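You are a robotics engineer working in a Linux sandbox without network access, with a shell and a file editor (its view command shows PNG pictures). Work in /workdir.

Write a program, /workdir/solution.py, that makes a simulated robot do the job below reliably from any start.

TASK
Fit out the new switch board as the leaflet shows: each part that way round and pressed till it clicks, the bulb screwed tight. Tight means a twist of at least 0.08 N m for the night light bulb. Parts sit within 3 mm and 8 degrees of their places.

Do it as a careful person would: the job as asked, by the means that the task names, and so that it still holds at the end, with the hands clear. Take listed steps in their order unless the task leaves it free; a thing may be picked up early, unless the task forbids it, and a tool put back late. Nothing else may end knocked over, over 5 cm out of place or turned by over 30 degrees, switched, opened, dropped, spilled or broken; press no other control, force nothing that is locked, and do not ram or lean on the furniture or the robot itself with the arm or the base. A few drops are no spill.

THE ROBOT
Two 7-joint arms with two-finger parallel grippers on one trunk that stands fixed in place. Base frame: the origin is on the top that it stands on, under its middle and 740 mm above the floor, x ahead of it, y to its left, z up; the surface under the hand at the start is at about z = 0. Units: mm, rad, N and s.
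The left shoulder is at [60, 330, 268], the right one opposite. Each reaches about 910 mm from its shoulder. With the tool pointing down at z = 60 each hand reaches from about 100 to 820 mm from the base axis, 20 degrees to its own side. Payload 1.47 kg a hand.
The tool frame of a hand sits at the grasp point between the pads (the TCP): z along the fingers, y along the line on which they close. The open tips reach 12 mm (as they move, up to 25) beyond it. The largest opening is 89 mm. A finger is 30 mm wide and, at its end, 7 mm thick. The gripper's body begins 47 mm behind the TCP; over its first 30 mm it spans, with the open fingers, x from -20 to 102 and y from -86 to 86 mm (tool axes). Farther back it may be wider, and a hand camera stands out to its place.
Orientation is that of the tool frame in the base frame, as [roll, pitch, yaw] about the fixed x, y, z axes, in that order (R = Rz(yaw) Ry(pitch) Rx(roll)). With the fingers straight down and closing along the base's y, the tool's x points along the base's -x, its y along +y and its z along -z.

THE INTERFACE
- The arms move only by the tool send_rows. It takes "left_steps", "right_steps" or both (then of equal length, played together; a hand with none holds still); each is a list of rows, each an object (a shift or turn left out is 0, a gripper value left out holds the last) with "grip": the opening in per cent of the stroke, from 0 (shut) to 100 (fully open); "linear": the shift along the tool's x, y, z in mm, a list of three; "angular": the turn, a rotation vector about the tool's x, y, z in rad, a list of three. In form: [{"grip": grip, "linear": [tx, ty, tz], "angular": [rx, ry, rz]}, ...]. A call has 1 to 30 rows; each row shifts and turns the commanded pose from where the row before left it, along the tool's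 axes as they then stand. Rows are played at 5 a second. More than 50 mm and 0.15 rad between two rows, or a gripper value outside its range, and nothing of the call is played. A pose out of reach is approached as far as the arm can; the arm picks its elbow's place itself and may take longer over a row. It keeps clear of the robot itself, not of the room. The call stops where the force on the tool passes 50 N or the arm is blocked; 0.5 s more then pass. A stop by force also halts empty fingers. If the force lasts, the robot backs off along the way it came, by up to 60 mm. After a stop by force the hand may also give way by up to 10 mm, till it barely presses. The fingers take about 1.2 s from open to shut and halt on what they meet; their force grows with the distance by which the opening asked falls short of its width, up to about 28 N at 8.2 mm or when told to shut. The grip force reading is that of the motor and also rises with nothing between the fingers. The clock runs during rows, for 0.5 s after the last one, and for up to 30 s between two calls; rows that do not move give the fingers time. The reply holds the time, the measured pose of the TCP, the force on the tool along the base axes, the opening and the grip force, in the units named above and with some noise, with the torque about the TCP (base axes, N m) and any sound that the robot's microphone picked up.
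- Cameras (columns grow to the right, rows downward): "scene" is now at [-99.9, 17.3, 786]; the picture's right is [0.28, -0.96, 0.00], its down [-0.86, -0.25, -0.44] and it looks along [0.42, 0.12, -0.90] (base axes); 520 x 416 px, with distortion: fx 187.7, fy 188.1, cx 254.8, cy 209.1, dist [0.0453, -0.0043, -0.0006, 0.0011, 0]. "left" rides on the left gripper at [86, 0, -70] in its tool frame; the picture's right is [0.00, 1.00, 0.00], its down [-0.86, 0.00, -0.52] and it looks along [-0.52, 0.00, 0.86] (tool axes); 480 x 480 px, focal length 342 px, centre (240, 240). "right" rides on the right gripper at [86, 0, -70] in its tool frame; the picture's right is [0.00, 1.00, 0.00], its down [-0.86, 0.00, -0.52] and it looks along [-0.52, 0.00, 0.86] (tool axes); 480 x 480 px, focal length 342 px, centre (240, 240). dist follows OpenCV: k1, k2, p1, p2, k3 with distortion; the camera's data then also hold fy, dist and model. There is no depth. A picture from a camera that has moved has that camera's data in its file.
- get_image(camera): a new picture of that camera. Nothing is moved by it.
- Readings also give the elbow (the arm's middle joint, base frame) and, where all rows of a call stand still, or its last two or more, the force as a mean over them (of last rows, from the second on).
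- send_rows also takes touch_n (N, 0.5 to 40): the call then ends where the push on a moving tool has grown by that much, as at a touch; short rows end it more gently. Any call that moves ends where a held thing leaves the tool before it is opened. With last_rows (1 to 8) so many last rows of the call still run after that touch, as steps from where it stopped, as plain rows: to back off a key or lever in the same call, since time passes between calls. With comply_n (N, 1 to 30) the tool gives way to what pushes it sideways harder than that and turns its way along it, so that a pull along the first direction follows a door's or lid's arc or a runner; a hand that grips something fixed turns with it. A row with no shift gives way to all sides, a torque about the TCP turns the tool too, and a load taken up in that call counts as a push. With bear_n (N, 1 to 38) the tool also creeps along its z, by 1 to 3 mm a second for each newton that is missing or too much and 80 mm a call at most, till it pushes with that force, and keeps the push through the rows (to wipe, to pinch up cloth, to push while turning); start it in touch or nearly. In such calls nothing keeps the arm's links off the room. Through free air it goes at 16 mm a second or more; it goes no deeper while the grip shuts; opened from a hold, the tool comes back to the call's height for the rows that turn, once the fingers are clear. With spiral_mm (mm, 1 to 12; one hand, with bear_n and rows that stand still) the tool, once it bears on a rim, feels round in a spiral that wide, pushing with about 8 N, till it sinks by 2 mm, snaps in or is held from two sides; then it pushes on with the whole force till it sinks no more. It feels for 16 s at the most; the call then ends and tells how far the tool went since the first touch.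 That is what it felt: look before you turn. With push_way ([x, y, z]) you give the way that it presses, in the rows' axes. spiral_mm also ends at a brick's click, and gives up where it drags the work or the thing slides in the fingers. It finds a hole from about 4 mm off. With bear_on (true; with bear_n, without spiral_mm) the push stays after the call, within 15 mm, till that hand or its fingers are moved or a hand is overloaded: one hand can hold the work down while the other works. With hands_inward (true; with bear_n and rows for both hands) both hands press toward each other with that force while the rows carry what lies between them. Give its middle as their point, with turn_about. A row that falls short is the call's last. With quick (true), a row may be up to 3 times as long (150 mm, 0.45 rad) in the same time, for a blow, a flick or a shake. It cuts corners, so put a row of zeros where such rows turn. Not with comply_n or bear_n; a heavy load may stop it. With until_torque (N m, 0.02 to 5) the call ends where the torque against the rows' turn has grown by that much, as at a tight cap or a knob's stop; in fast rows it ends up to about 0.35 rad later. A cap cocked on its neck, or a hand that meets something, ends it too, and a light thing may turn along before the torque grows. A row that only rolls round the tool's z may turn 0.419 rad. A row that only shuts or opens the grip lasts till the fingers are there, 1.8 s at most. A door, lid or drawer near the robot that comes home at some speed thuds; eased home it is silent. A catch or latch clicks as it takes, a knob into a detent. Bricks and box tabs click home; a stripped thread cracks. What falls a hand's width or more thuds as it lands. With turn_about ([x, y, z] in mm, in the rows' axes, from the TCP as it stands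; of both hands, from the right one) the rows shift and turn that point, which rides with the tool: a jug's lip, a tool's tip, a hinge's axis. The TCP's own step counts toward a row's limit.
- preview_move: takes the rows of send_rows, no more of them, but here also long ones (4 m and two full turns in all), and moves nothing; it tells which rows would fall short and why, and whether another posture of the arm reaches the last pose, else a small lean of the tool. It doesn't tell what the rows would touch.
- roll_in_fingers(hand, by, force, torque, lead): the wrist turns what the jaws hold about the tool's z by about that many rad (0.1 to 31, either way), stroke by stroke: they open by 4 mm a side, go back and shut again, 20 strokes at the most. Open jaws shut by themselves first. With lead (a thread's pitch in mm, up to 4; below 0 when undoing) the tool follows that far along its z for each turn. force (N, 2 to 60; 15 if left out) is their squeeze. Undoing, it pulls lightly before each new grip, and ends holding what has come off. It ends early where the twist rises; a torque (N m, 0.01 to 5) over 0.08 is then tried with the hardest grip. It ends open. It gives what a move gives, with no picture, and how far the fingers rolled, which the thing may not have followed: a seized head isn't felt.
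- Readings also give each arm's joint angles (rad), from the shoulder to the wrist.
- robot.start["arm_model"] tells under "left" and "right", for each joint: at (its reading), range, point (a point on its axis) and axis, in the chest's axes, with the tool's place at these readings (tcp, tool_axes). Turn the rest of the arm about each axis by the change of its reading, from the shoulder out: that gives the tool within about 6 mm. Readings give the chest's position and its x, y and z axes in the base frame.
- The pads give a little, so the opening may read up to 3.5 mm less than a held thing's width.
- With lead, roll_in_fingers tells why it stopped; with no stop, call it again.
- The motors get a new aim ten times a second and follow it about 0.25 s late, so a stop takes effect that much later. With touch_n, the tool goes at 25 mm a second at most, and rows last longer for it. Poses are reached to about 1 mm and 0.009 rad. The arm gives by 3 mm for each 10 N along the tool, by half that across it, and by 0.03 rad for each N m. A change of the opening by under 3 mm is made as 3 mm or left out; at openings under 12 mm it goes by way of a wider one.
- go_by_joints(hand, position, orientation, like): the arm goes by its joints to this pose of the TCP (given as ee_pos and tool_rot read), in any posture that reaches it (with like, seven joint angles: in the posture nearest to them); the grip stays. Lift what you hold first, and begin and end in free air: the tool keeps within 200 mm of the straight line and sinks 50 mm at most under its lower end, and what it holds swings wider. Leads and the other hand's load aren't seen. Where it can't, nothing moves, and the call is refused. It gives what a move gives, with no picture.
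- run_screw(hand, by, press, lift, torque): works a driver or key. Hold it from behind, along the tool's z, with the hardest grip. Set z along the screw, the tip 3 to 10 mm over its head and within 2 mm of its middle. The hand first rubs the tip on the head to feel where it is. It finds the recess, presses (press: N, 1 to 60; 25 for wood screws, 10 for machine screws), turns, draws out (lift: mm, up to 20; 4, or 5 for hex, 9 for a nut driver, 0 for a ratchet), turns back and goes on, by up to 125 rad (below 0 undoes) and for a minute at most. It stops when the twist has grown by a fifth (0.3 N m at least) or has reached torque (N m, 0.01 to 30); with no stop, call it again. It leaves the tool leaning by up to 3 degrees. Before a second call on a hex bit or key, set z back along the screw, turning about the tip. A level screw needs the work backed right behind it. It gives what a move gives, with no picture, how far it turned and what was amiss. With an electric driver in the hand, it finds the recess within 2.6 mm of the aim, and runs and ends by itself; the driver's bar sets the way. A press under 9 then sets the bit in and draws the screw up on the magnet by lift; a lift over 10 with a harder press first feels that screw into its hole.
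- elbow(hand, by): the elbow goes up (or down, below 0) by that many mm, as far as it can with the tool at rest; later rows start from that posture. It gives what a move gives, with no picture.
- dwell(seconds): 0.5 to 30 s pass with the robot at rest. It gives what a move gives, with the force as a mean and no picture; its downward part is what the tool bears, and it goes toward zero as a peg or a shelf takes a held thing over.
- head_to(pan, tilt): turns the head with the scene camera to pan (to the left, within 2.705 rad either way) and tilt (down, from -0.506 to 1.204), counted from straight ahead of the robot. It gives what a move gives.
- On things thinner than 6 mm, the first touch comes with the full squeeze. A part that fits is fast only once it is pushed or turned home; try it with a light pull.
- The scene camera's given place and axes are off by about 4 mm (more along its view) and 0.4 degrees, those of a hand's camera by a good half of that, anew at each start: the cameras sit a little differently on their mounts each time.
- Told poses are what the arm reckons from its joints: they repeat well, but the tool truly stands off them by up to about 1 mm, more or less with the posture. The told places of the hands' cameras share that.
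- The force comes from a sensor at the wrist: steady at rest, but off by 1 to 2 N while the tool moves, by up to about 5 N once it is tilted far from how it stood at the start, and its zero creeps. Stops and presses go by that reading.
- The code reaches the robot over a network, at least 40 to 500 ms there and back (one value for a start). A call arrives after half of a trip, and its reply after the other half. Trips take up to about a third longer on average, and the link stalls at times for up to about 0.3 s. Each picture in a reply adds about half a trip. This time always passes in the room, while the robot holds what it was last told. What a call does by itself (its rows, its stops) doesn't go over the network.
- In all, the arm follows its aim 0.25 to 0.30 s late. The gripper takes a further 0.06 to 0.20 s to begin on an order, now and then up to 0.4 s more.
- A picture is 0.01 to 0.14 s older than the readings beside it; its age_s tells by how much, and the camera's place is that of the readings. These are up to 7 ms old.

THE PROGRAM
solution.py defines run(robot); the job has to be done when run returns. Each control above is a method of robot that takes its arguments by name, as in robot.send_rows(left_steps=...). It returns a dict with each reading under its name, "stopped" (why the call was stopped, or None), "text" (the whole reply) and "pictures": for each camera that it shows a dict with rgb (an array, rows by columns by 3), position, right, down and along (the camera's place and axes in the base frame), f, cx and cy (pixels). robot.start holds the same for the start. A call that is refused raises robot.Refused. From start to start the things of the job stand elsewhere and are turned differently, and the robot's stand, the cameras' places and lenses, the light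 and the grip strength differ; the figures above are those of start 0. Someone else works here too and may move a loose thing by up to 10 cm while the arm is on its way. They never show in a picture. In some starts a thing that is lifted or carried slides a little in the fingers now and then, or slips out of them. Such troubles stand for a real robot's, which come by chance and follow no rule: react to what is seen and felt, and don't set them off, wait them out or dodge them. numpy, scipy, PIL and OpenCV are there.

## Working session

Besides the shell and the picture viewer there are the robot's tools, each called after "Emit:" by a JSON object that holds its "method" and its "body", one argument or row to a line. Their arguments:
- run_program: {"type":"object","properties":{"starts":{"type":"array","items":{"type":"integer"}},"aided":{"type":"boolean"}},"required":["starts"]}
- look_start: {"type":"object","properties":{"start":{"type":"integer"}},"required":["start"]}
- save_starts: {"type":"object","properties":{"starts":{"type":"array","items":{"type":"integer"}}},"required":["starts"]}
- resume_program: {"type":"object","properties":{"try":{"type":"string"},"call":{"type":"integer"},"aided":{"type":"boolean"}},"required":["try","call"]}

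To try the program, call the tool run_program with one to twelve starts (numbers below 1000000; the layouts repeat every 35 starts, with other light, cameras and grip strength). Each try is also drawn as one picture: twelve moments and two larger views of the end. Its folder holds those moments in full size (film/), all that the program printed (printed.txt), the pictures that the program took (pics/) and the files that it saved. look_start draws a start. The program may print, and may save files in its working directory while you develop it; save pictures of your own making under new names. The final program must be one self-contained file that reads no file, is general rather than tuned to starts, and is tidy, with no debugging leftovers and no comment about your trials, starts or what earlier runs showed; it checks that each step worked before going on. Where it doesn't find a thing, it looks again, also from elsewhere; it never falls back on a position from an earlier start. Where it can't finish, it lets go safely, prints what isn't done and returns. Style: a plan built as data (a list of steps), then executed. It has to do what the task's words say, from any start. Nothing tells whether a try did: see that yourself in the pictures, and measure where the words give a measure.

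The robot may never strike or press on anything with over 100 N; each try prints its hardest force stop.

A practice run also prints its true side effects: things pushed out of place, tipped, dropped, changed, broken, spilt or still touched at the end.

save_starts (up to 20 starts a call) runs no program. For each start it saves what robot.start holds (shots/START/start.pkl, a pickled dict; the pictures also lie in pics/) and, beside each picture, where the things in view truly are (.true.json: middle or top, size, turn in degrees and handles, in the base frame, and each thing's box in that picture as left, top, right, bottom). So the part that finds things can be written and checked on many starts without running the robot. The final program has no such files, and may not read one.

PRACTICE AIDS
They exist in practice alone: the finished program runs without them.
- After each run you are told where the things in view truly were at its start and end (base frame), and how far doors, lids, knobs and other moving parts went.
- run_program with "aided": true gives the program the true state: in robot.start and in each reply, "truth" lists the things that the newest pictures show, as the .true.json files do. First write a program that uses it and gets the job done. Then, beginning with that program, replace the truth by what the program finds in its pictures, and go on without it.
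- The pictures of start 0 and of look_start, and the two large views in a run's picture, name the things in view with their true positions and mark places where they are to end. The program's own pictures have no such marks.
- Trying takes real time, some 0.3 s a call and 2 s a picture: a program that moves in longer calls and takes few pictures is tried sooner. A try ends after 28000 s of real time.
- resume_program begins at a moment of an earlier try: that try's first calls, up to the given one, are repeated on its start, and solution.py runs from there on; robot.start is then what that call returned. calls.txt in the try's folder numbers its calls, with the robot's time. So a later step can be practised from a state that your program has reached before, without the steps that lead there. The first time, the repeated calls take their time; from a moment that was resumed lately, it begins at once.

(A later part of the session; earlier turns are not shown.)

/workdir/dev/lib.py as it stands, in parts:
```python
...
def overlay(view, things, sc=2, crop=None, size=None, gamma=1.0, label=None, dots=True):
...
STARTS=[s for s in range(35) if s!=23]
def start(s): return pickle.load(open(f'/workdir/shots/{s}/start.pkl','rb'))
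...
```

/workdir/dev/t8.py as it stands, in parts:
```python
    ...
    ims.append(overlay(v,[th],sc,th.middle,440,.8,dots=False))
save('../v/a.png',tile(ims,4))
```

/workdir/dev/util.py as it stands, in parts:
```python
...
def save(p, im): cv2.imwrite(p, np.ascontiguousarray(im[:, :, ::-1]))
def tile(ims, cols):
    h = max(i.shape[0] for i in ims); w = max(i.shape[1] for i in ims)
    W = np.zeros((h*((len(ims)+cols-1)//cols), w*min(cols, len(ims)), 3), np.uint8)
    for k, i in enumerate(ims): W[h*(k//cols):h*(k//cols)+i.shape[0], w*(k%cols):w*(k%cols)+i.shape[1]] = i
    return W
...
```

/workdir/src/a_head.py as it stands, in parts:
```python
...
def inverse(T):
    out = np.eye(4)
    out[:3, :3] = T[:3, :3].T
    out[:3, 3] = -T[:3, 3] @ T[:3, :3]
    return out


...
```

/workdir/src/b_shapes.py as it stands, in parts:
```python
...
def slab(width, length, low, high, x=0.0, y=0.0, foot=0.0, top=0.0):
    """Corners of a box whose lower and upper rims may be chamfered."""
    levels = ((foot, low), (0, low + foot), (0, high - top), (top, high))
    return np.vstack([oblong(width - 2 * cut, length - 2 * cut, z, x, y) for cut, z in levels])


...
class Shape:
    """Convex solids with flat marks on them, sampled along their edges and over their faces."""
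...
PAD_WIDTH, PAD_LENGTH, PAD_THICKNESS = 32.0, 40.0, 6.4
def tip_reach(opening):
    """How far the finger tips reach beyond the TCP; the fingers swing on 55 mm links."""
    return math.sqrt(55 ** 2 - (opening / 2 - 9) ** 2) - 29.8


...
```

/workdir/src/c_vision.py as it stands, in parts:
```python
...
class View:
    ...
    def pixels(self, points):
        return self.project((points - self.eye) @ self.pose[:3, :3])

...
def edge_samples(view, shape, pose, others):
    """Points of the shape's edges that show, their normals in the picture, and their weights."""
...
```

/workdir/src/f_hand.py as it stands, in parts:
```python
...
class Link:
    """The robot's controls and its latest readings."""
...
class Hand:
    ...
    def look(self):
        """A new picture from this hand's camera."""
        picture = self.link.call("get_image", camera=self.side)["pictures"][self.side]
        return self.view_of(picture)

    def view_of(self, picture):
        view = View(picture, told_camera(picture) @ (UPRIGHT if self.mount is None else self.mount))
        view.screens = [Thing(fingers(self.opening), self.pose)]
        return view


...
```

View /workdir/v/a.png

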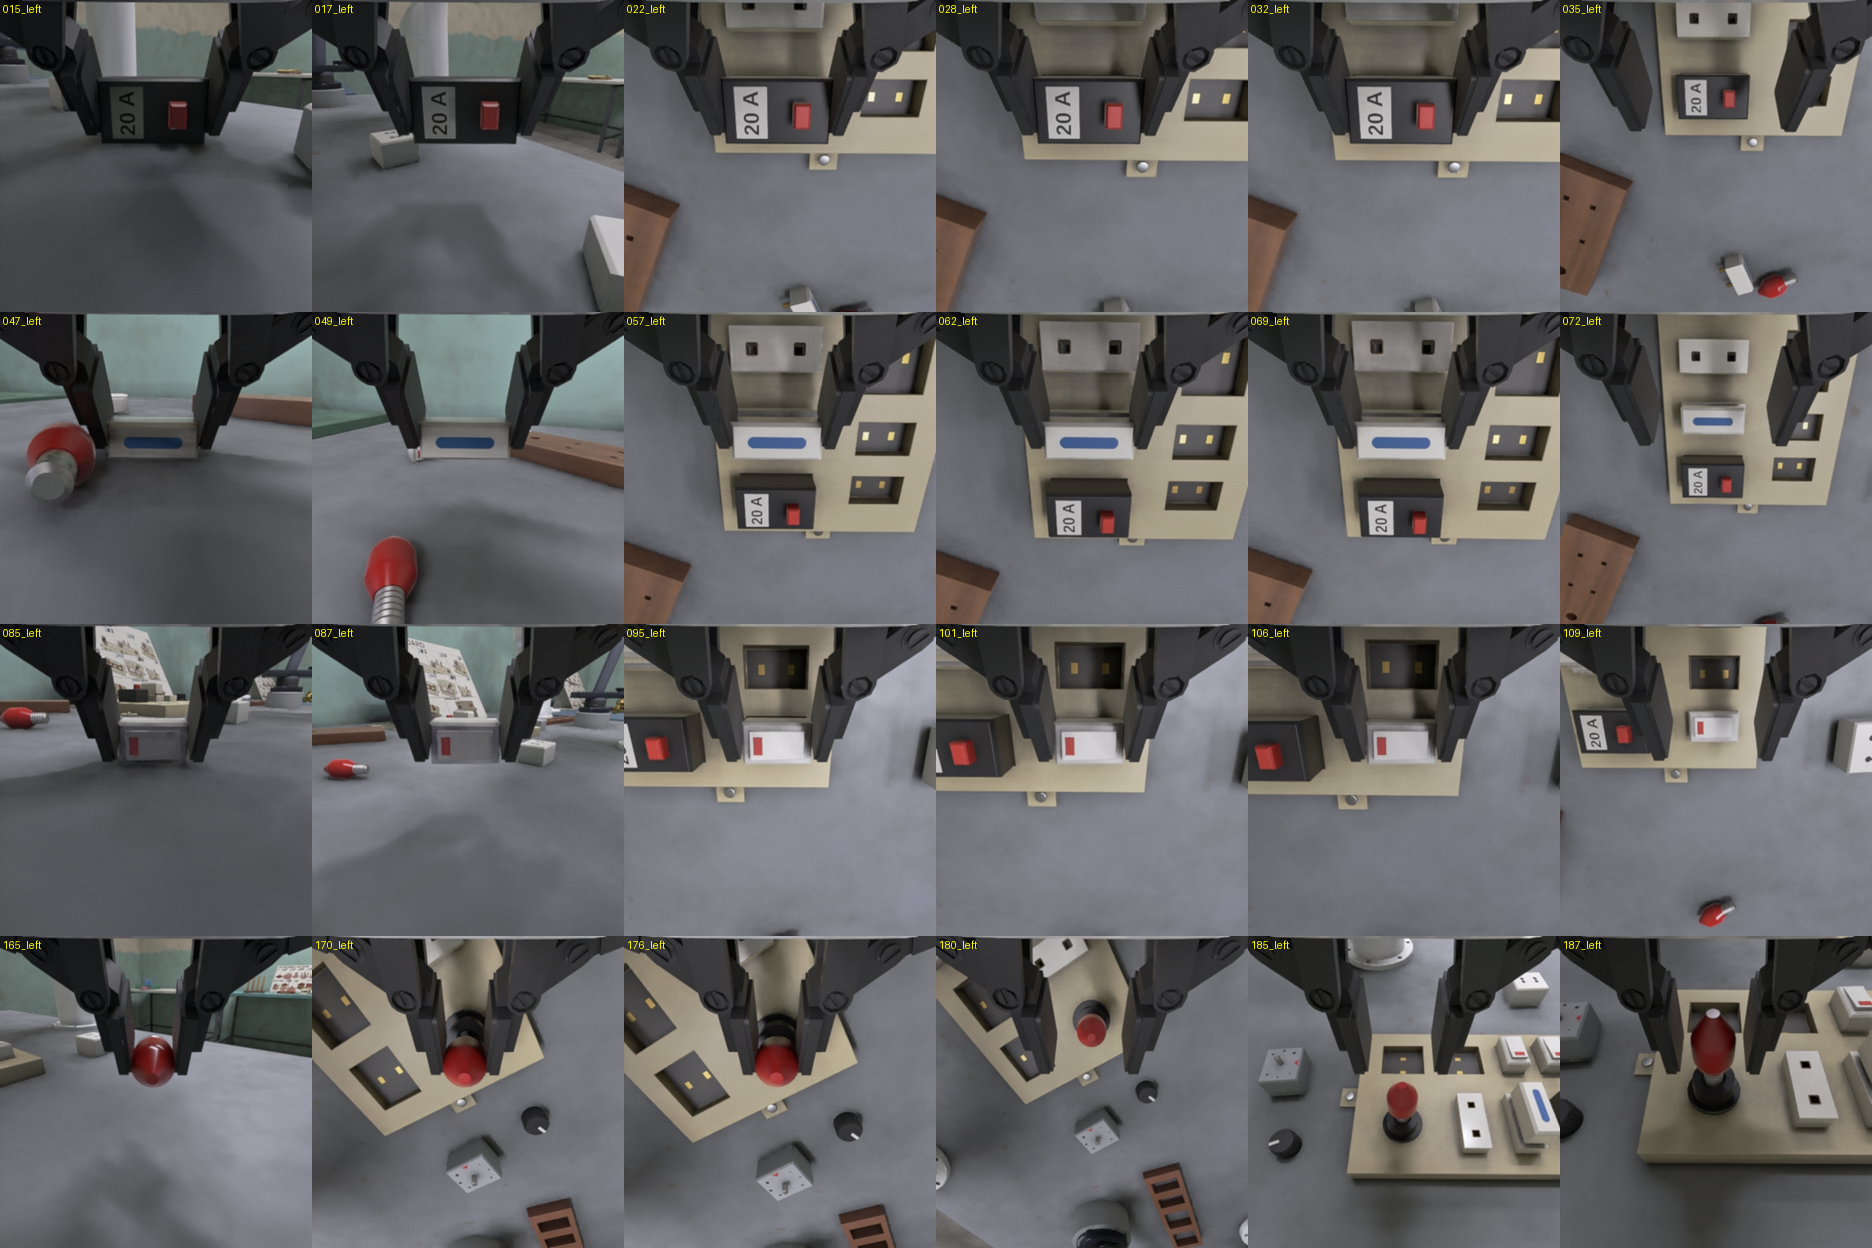

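```bash
cd /workdir/dev && cat > t10.py <<'E'
from lib import *
class Rb: pass
ims=[];cams=[];acc=[]
for s in STARTS:
    rb=Rb(); rb.start=start(s); link=Link(rb)
    for side in ('left','right'):
        h=Hand(link,None,side); p=rb.start['pictures'][side]; v=h.view_of(p)
        c=inverse(h.pose)@v.told; cams.append([*c[:3,3],*c[:3,2],p['f'],p['cx'],h.opening])
        if s in (0,3,7,14) :
            im=overlay(v,[],1); im=cv2.resize(im,None,fx=3,fy=3,interpolation=cv2.INTER_CUBIC); im=(255*(im/255.)**.5).astype(np.uint8)
            tip=tip_reach(h.opening)
            sh=Shape([('any',slab(PAD_WIDTH,PAD_THICKNESS,tip-PAD_LENGTH,tip,0,k*(h.opening/2+PAD_THICKNESS/2))) for k in (-1,1)],pitch=1.5); v.screens=[]
            P,a,w=edge_samples(v,sh,h.pose,[])
            for u in (v.pixels(P)+.5)*3-.5: cv2.circle(im,tuple((u*16).astype(int)),12,(0,255,0),-1,cv2.LINE_AA,4)
            ims.append(np.hstack([im[820:,:400],im[820:,-400:]]))
cams=np.array(cams); print(cams.mean(0),cams.std(0),cams.min(0),cams.max(0),sep='\n')
save('../v/a.png',tile(ims[::2],2))
E
python t10.py
```

```text
[ 85.7    0.04 -69.76  -0.52   0.     0.86 341.8  240.    88.77]
[0.48 0.5  0.45 0.   0.   0.   0.   0.   0.04]
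[ 84.7   -1.01 -70.42  -0.52  -0.     0.85 341.8  240.    88.7 ]
[ 87.     0.96 -68.4   -0.51   0.     0.86 341.8  240.    88.8 ]
```

View /workdir/v/a.png

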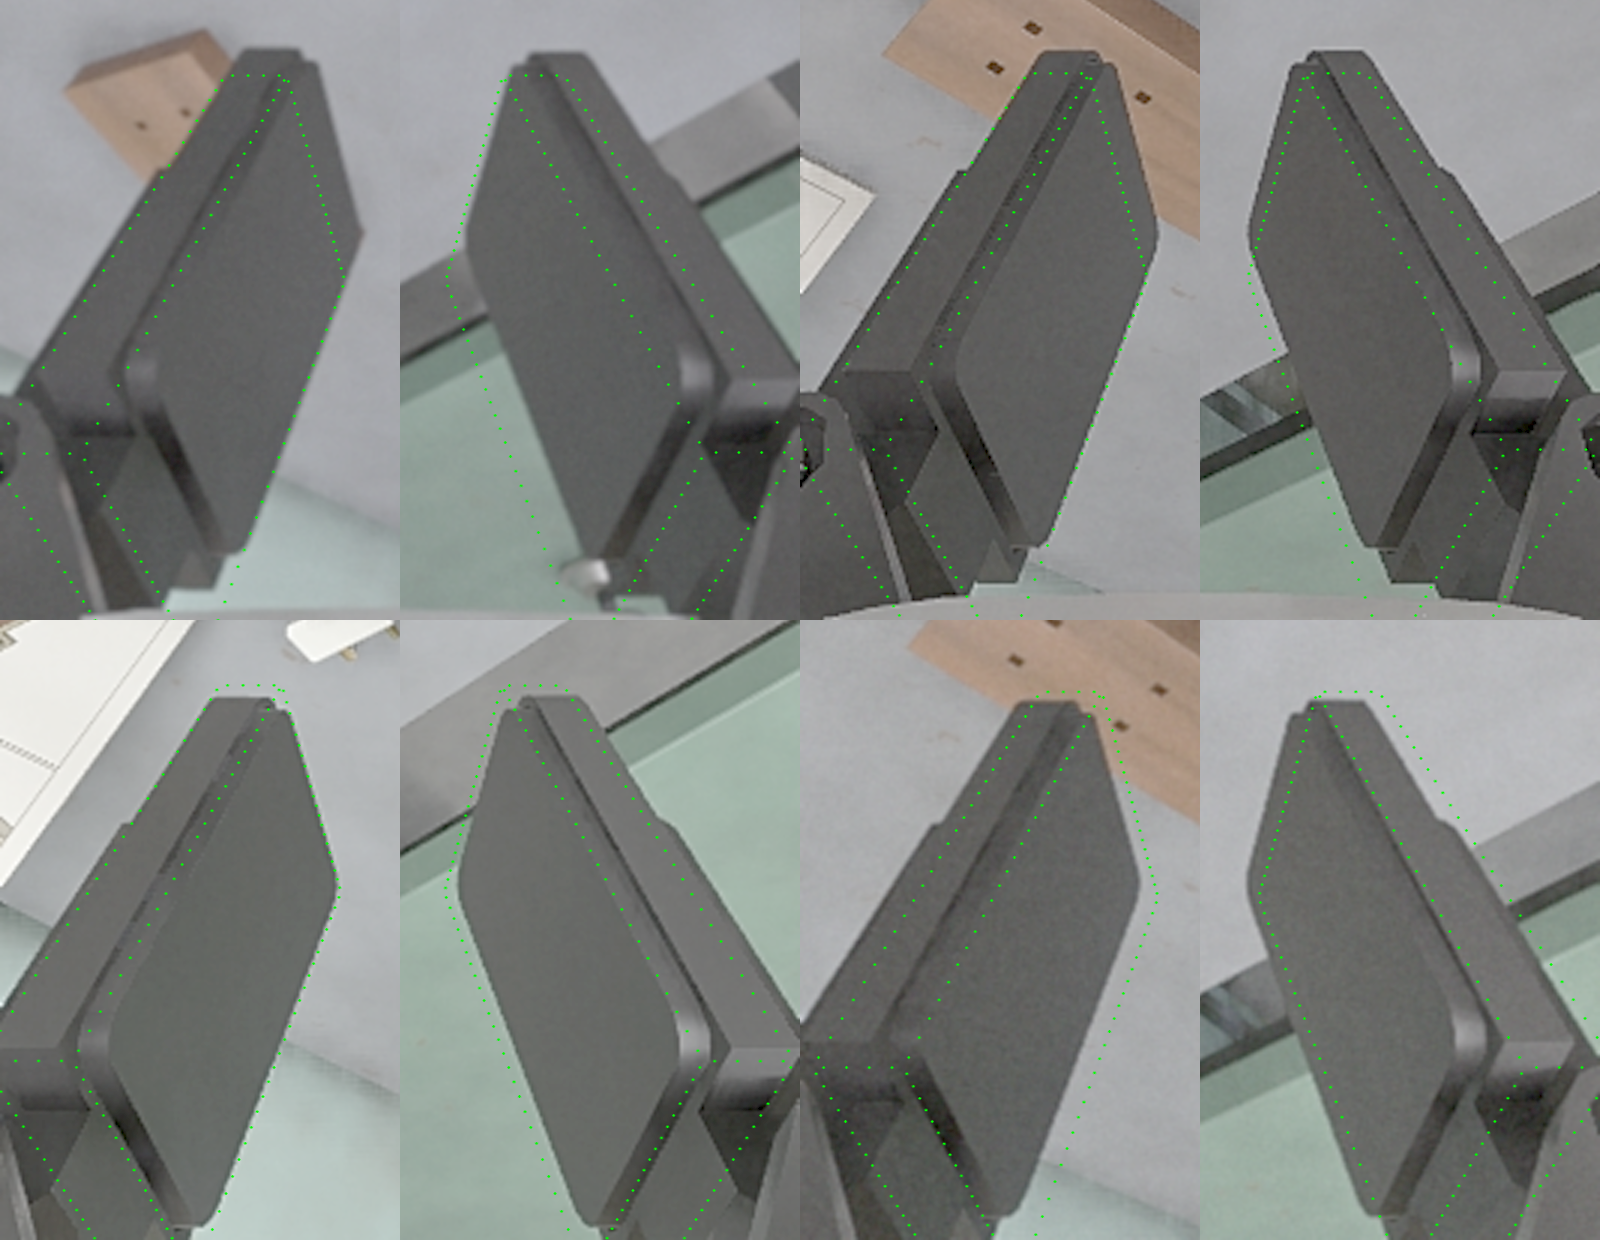

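```bash
cd /workdir && wc -l src/*.py dev/*.py && cat src/a_head.py src/b_shapes.py
```

```text
   89 src/a_head.py
  287 src/b_shapes.py
  291 src/c_vision.py
  109 src/d_arm.py
   60 src/e_room.py
  186 src/f_hand.py
   60 src/g_grips.py
   59 dev/ba.py
   47 dev/base0.py
   81 dev/exp1.py
   37 dev/exp2.py
   20 dev/exp3.py
   54 dev/exp4.py
   33 dev/exp5.py
   34 dev/expbase.py
   27 dev/kin0.py
   35 dev/lib.py
   13 dev/mont.py
   15 dev/t1.py
   17 dev/t10.py
   29 dev/t2.py
   14 dev/t3.py
   11 dev/t4.py
   20 dev/t5.py
   27 dev/t6.py
   15 dev/t7.py
   13 dev/t8.py
   14 dev/t9.py
   51 dev/util.py
 1748 total
"""Fit out the switch board as its leaflet shows.

The job is the list PLAN at the end of this file. Things are found by fitting models of their
shapes to the pictures of the hand cameras; grips and arm postures are chosen against a model of
the room; every part is pressed home by feel and then checked by eye.

Lengths are in mm, angles in rad, forces in N. A pose is a 4 x 4 matrix.
"""
import functools
import itertools
import math
from dataclasses import dataclass, field

import cv2
import numpy as np
from scipy import ndimage
from scipy.spatial import ConvexHull
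from scipy.spatial.transform import Rotation


# ---------------------------------------------------------------------------- poses

X, Y, Z = np.eye(3)


class Trouble(Exception):
    """A step did not come out as it should."""


def unit(v):
    v = np.asarray(v, float)
    return v / np.maximum(np.linalg.norm(v, axis=-1, keepdims=True), 1e-9)


def shift(x=0.0, y=0.0, z=0.0):
    T = np.eye(4)
    T[:3, 3] = x, y, z
    return T


def turn(vector):
    T = np.eye(4)
    T[:3, :3] = cv2.Rodrigues(np.asarray(vector, float))[0]
    return T


def axes(y, z, origin=(0, 0, 0)):
    """The pose with this z axis whose y axis is nearest to the given one."""
    z = unit(z)
    y = unit(y - z * np.dot(y, z))
    T = shift(*origin)
    T[:3, :3] = np.column_stack([np.cross(y, z), y, z])
    return T


def inverse(T):
    out = np.eye(4)
    out[:3, :3] = T[:3, :3].T
    out[:3, 3] = -T[:3, 3] @ T[:3, :3]
    return out


def carry(T, points):
    return np.asarray(points, float) @ T[:3, :3].T + T[:3, 3]


def nudge(twist):
    """The pose of a shift and a rotation vector, six numbers in all."""
    return shift(*twist[:3]) @ turn(twist[3:6])


def rotation_vector(T):
    return Rotation.from_matrix(T[..., :3, :3]).as_rotvec()


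def gap(A, B):
    """Distance and angle between two poses."""
    cosine = (np.sum(A[:3, :3] * B[:3, :3]) - 1) / 2
    return float(np.linalg.norm(A[:3, 3] - B[:3, 3])), math.acos(np.clip(cosine, -1, 1))


def wrap(angle):
    return (angle + np.pi) % (2 * np.pi) - np.pi


def heading(angle):
    return np.array([math.cos(angle), math.sin(angle), 0.0])


# ---------------------------------------------------------------------------- shapes

COLOURS = ("any", "white", "white side", "grey", "grey side", "black", "black side",
           "red", "brown", "brass", "blue", "beige", "spot")


def oblong(width, length, z, x=0.0, y=0.0):
    return np.array([[x + i * width / 2, y + j * length / 2, z]
                     for i, j in ((-1, -1), (1, -1), (1, 1), (-1, 1))])


def ring(radius, z, x=0.0, y=0.0, corners=20):
    return np.array([[x, y, z] + radius * heading(2 * np.pi * k / corners) for k in range(corners)])


def slab(width, length, low, high, x=0.0, y=0.0, foot=0.0, top=0.0):
    """Corners of a box whose lower and upper rims may be chamfered."""
    levels = ((foot, low), (0, low + foot), (0, high - top), (top, high))
    return np.vstack([oblong(width - 2 * cut, length - 2 * cut, z, x, y) for cut, z in levels])


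def lathe(profile, x=0.0, y=0.0, corners=20):
    return np.vstack([ring(radius, z, x, y, corners) for radius, z in profile])


def along(a, b, pitch):
    """Points spread over a line, its direction, and the length that each point stands for."""
    length = np.linalg.norm(b - a)
    count = max(1, round(length / pitch))
    return a + (b - a) * ((np.arange(count) + 0.5) / count)[:, None], unit(b - a), length / count


class Shape:
    """Convex solids with flat marks on them, sampled along their edges and over their faces."""

    def __init__(self, solids, marks=(), pitch=3.0):
        self.solids = [np.unique(points, axis=0) for _, points in solids]
        hulls = [ConvexHull(points) for points in self.solids]
        planes = [np.unique(hull.equations.round(4), axis=0) for hull in hulls]
        self.planes = np.vstack(planes)
        self.first_planes = np.cumsum([0] + [len(p) for p in planes[:-1]])
        self.corners = np.vstack(self.solids)
        self.middle = (self.corners.min(0) + self.corners.max(0)) / 2
        self.half = self.corners.max(0) - self.middle
        self.radius = np.linalg.norm(self.corners - self.middle, axis=1).max()
        self.lows, self.highs = (np.array([end(p, axis=0) for p in self.solids]) for end in (np.min, np.max))
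        marks = [(colour, p, unit(np.cross(p[1] - p[0], p[2] - p[1]))) for colour, p in marks]
        self._sample_edges(hulls, marks, pitch)
        self._sample_faces([colour for colour, _ in solids], hulls, marks, 2.2 * pitch)

    def _sample_edges(self, hulls, marks, pitch):
        lines = [(a, b, normal, normal) for _, polygon, normal in marks
                 for a, b in zip(polygon, np.roll(polygon, -1, 0))]
        for hull in hulls:
            normals = hull.equations[:, :3]
            for (i, k), j in np.ndenumerate(hull.neighbors):
                if i < j and normals[i] @ normals[j] < 0.9999:
                    lines.append((*hull.points[np.delete(hull.simplices[i], k)], normals[i], normals[j]))
        samples = []
        for a, b, one, other in lines:
            points, way, length = along(a, b, pitch)
            samples += [(point, way, length, one, other) for point in points]
        self.edge, self.way, self.length, self.one, self.other = map(np.array, zip(*samples))
        bend = np.sum(self.one * self.other, 1)
        self.drawn = bend > 0.99995
        self.rounded = (bend > 0.78) & ~self.drawn

    def _sample_faces(self, colours, hulls, marks, pitch):
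        samples = []
        for colour, hull in zip(colours, hulls):
            a, b, c = hull.points[hull.simplices].transpose(1, 0, 2)
            areas = np.cumsum(np.linalg.norm(np.cross(b - a, c - a), axis=1)) / 2
            k = np.arange(max(12, int(areas[-1] / pitch ** 2))) + 0.5
            face = np.searchsorted(areas, k / len(k) * areas[-1])
            u, v = np.sqrt(k * 0.7549 % 1)[:, None], (k * 0.5698 % 1)[:, None]
            points = a[face] * (1 - u) + u * (b[face] * (1 - v) + c[face] * v)
            bare = np.ones(len(k), bool)
            for _, polygon, normal in marks:
                inward = np.cross(normal, unit(np.roll(polygon, -1, 0) - polygon))
                inside = (np.einsum("nki,ki->nk", points[:, None] - polygon, inward) > -1).all(1)
                bare &= ~(inside & (abs((points - polygon[0]) @ normal) < 0.5))
            samples += [(p, n, areas[-1] / len(k), COLOURS.index(colour))
                        for p, n in zip(points[bare], hull.equations[face[bare], :3])]
        for colour, polygon, normal in marks:
            area = np.cross(polygon, np.roll(polygon, -1, 0)).sum(0) @ normal / 2
            points = (polygon[::max(1, len(polygon) // 4)] + 2 * polygon.mean(0)) / 3
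            samples += [(p, normal, area / len(points), COLOURS.index(colour)) for p in points]
        self.face, self.normal, self.area, self.colour = map(np.array, zip(*samples))

    def distance(self, points):
        """How far the points lie outside the solids, at the least."""
        to_planes = np.maximum.reduceat(points @ self.planes[:, :3].T + self.planes[:, 3], self.first_planes, 1)
        to_boxes = np.linalg.norm(points[:, None] - np.clip(points[:, None], self.lows, self.highs), axis=-1)
        return np.where(to_boxes > 0, np.maximum(to_planes, to_boxes), to_planes).min(1)

    def hides(self, points, eye, grow):
        """Which points cannot be seen from the eye for the solids, grown by so much."""
        normals, offsets = self.planes[:, :3], self.planes[:, 3] - grow
        at_point, at_eye = points @ normals.T + offsets, normals @ eye + offsets
        slope = at_point - at_eye
        crossing = at_point / np.where(slope == 0, 1e-9, slope)
        enter = np.maximum.reduceat(np.where(slope >= 0, crossing, 0), self.first_planes, 1)
        leave = np.minimum.reduceat(np.where(slope < 0, crossing, 1), self.first_planes, 1)
        return (np.maximum(enter, 0) < np.minimum(leave, 1)).any(1)

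    def edges_seen(self, eye):
        """Indices of the edge samples that show from the eye, and how much each of them counts."""
        sight = eye - self.edge
        one, other = np.sum(sight * self.one, 1) > 0, np.sum(sight * self.other, 1) > 0
        outline = one != other
        seen = np.flatnonzero(outline | (one & ~self.rounded))
        seen = seen[~self.hides(self.edge[seen], eye, -0.3)]
        return seen, self.length[seen] * np.where(outline | self.drawn, 1.0, 0.4)[seen]

    def faces_seen(self, eye):
        """Indices of the face samples that show from the eye, and their apparent areas."""
        facing = np.sum(unit(eye - self.face) * self.normal, 1)
        seen = np.flatnonzero(facing > 0.1)
        seen = seen[~self.hides(self.face[seen], eye, -0.3)]
        return seen, self.area[seen] * facing[seen]


UPRIGHT = np.eye(4)
ON_SIDE = turn(-Y * np.pi / 2)
ON_OTHER_SIDE = turn(Y * np.pi / 2)
ON_END = turn(X * np.pi / 2)
ON_OTHER_END = turn(-X * np.pi / 2)
UPSIDE_DOWN = turn(Y * np.pi)


@dataclass(eq=False)
class Kind:
    """A sort of thing. Its axes are those of the board once it is fitted."""
    name: str
    shape: Shape
    rests: tuple = (UPRIGHT,)       # the ways in which it usually lies
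    odd_rests: tuple = ()           # other ways in which it can lie
    repeats: int = 1                # it looks the same so many times in a turn about z; 0: round
    body: tuple = ()                # where it may be gripped: width, length, lowest and highest z
    is_round: bool = False
    entry: float = 10.0             # how deep it goes into its seat
    press_at: tuple = ()            # the points on it that are pressed


def socket_marks():
    return [("spot", ring(2.8, 30, x, y, 8)) for x in (-9.5, 9.5) for y in (-4, 4)]


def dial_marks():
    dots = zip((40, 0, -40, -140, 180, 140), (0.8, 1.0, 1.2, 1.4, 1.6, 1.8))
    pointer = np.array([[-3.8, 17.6, 30], [0, 13.5, 30], [3.8, 17.6, 30]])
    return [("red", pointer)] + [("spot", ring(radius, 30, *18 * heading(np.radians(angle))[:2], 6))
                                 for angle, radius in dots]


def on_rocker(points):
    return points + np.outer(32.5 + 0.1 * points[:, 1], Z)


def on_leaflet(points):
    return carry(shift(0, -96, 0) @ turn(X * np.radians(62)), points)


BOARD_TOP = 20.0
POCKET_FLOOR = 10.0
BACK_ROW, FRONT_ROW = 37.5, -42.5
MODULE_WIDTHS = {-85: 24, -43: 24, 12: 46, 78: 46}

BOARD = Kind("board", Shape(
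    [("beige", slab(250, 165, 0, BOARD_TOP)),
     ("black", lathe([(19, 20), (19, 22)], 78, BACK_ROW)),
     ("black", lathe([(14, 22), (14, 38)], 78, BACK_ROW))]
    + [("white", slab(24, 54, BOARD_TOP, 34, x, BACK_ROW)) for x in (-33, 14)]
    + [("beige", slab(22, 24, 0, 3, x)) for x in (-136, 136)],
    [("spot", oblong(34.8, 56.8, BOARD_TOP, -88, BACK_ROW)), ("any", ring(6.3, 38, 78, BACK_ROW, 12))]
    + [("spot", oblong(width + 0.8, 40.8, BOARD_TOP, x, FRONT_ROW)) for x, width in MODULE_WIDTHS.items()]
    + [("spot", oblong(6.4, 6.4, 34, x, BACK_ROW + y)) for x in (-33, 14) for y in (-14, 14)],
    pitch=6.0))
LEAFLET = Kind("leaflet", Shape(
    [("any", np.vstack([on_leaflet(oblong(420, 300, 0, 0, 150)), [[-210, 96, 0], [210, 96, 0]]]))],
    pitch=15.0))
BLOCK = Kind("parts block", Shape([("brown", slab(170, 80, 0, 24))], pitch=6.0), repeats=2)
BREAKER = Kind("circuit breaker", Shape(
    [("black", slab(34, 56, 0, 38, foot=2, top=2)), ("red", slab(12, 8, 38, 47, 0, -12))],
    [("white", oblong(28, 18, 38, 0, 14))]),
    rests=(ON_SIDE,), odd_rests=(UPRIGHT, ON_OTHER_SIDE, ON_END, ON_OTHER_END, turn(X * 2.86)),
    body=(34, 56, 0, 38), press_at=((0, 8, 38),))
FUSE = Kind("fuse carrier", Shape(
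    [("white", slab(20, 48, 0, 22, top=2.5))]
    + [("brass", lathe([(1.7, -12), (2.6, -10.5), (2.6, 0)], 0, y, 12)) for y in (-14, 14)],
    [("blue", oblong(6, 29, 22))]),
    rests=(ON_SIDE, UPRIGHT), odd_rests=(ON_END, UPSIDE_DOWN, turn(-Y * 2.16)), repeats=2,
    body=(20, 48, 0, 22), entry=12.0, press_at=((0, 0, 22),))
SWITCH = Kind("switch module", Shape(
    [("white", slab(24, 40, 0, 30, foot=2, top=2)),
     ("white", np.vstack([oblong(17, 30, 30), on_rocker(oblong(17, 30, 0))]))],
    [("red", on_rocker(oblong(10, 4.5, 0, 0, 10.5)))]),
    rests=(ON_SIDE,), odd_rests=(UPRIGHT, ON_OTHER_SIDE, ON_END, ON_OTHER_END, UPSIDE_DOWN),
    body=(24, 40, 0, 30))
SOCKET = Kind("socket module", Shape([("white", slab(46, 40, 0, 30, foot=2, top=2))], socket_marks()),
              odd_rests=(ON_SIDE, ON_END, UPSIDE_DOWN), repeats=2,
              body=(46, 40, 0, 30), press_at=((0, 0, 30),))
FAN = Kind("fan speed module", Shape(
    [("grey", slab(46, 40, 0, 30, foot=2, top=2)), ("any", lathe([(3, 30), (3, 40), (2.2, 41)], corners=12))],
    dial_marks()),
    odd_rests=(ON_SIDE, ON_OTHER_SIDE, ON_END, ON_OTHER_END), body=(46, 40, 0, 30))
FRAME = Kind("face frame", Shape(
    [("brown", slab(226, 56, 0, 15))],
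    [("any", oblong(width + 1.2, 41.2, 15, x)) for x, width in MODULE_WIDTHS.items()], pitch=5.0),
    odd_rests=(ON_END, ON_OTHER_END), body=(226, 56, 0, 15), entry=20.0)
KNOB = Kind("fan speed knob", Shape(
    [("black", lathe([(12.7, 0), (12, 16), (11, 17)]))], [("white", oblong(3, 9.5, 17, 0, 6.2))]),
    odd_rests=(ON_SIDE, UPSIDE_DOWN), body=(25, 25, 0, 17), is_round=True, press_at=((0, 0, 17),))
BULB = Kind("night light bulb", Shape(
    [("red", lathe([(6.5, 15), (11, 26), (12, 36), (9, 46), (2, 56)], corners=16)),
     ("any", lathe([(4, 0), (5.7, 2), (5.7, 15)], corners=12))]),
    rests=(turn(-Y * 1.605), UPRIGHT), repeats=0, body=(24, 24, 26, 44), is_round=True, entry=12.0)
PARTS = (BREAKER, FUSE, SWITCH, SOCKET, FAN, FRAME, KNOB, BULB)


@dataclass(eq=False)
class Thing:
    kind: Kind
    pose: np.ndarray
    zoom: float = 0.0               # pixels to the mm of the best look at it
    match: float = 0.0              # how well it matched then, up to 1
    fitted: bool = False

    @property
    def middle(self):
        return carry(self.pose, self.kind.shape.middle)

    def hides(self, points, eye, grow=1.0):
        back = inverse(self.pose)
        return self.kind.shape.hides(carry(back, points), carry(back, eye), grow)


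def lying(kind, rest, place, yaw, floor=0.0):
    """The pose of a thing that lies in the given way with its middle over a place."""
    T = turn(Z * yaw) @ rest
    middle = carry(T, kind.shape.middle)
    return shift(place[0] - middle[0], place[1] - middle[1], floor - carry(T, kind.shape.corners)[:, 2].min()) @ T


# ---------------------------------------------------------------------------- the gripper's shape

STROKE = 88.8
PAD_WIDTH, PAD_LENGTH, PAD_THICKNESS = 32.0, 40.0, 6.4


def tip_reach(opening):
    """How far the finger tips reach beyond the TCP; the fingers swing on 55 mm links."""
    return math.sqrt(55 ** 2 - (opening / 2 - 9) ** 2) - 29.8


def fingers(opening):
    """The fingers as the hand's own camera sees them."""
    tip, solids = tip_reach(opening), []
    for side in (-1, 1):
        inner = side * opening / 2
        solids += [slab(PAD_WIDTH, PAD_THICKNESS, tip - PAD_LENGTH, tip, 0, inner + side * PAD_THICKNESS / 2),
                   slab(17, 7, tip - PAD_LENGTH, tip - 8, 0, inner + side * 9.5),
                   np.vstack([oblong(30, 16, tip - PAD_LENGTH, 0, inner + side * 10),
                              oblong(30, 38, tip - 72, 0, inner * 0.6 + side * 32)])]
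    return Kind("fingers", Shape([("any", points) for points in solids], pitch=40.0))


def hand_balls(opening):
    """Balls (x, y, z, radius) that fill the hand, in the tool's frame; the pads come first."""
    tip, half, r = tip_reach(opening), opening / 2, PAD_THICKNESS / 2
    balls = []
    for side in (-1, 1):
        balls += [(x, side * (half + r), tip - back, r)
                  for x in np.linspace(r - PAD_WIDTH / 2, PAD_WIDTH / 2 - r, 7)
                  for back in np.linspace(r, PAD_LENGTH - r, 8) if abs(x) > 12 or back < 9]
    for side in (-1, 1):
        balls += [(x, side * (half + 9), tip - back, 4.3) for x in (-4.5, 4.5) for back in range(13, 41, 6)]
        balls += [(x, side * (half + 11), tip - 47, 7) for x in (-8, 0, 8)]
        balls += [(0, side * (half + out), tip - back, 11) for out, back in ((24, 60), (36, 72))]
    balls += [(x, y, -60, 14) for x in (-10, 10) for y in range(-40, 41, 16)]
    balls += [(0, y, z, radius) for y in (-25, 0, 25) for z, radius in ((-82, 30), (-108, 34), (-135, 38))]
    balls += [(-48, y, z, 11) for y in (-7, 7) for z in (-92, -109)]
    balls += [(x, y, z, 9) for y in (-6, 6) for x, z in ((85, -81), (94, -75), (100, -85), (90, -90))]
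    balls += [(70, 0, -100, 9), (52, 0, -112, 9), (0, 0, -170, 45), (0, 0, -215, 42), (0, 0, -255, 42)]
    return np.array(balls, float)
```

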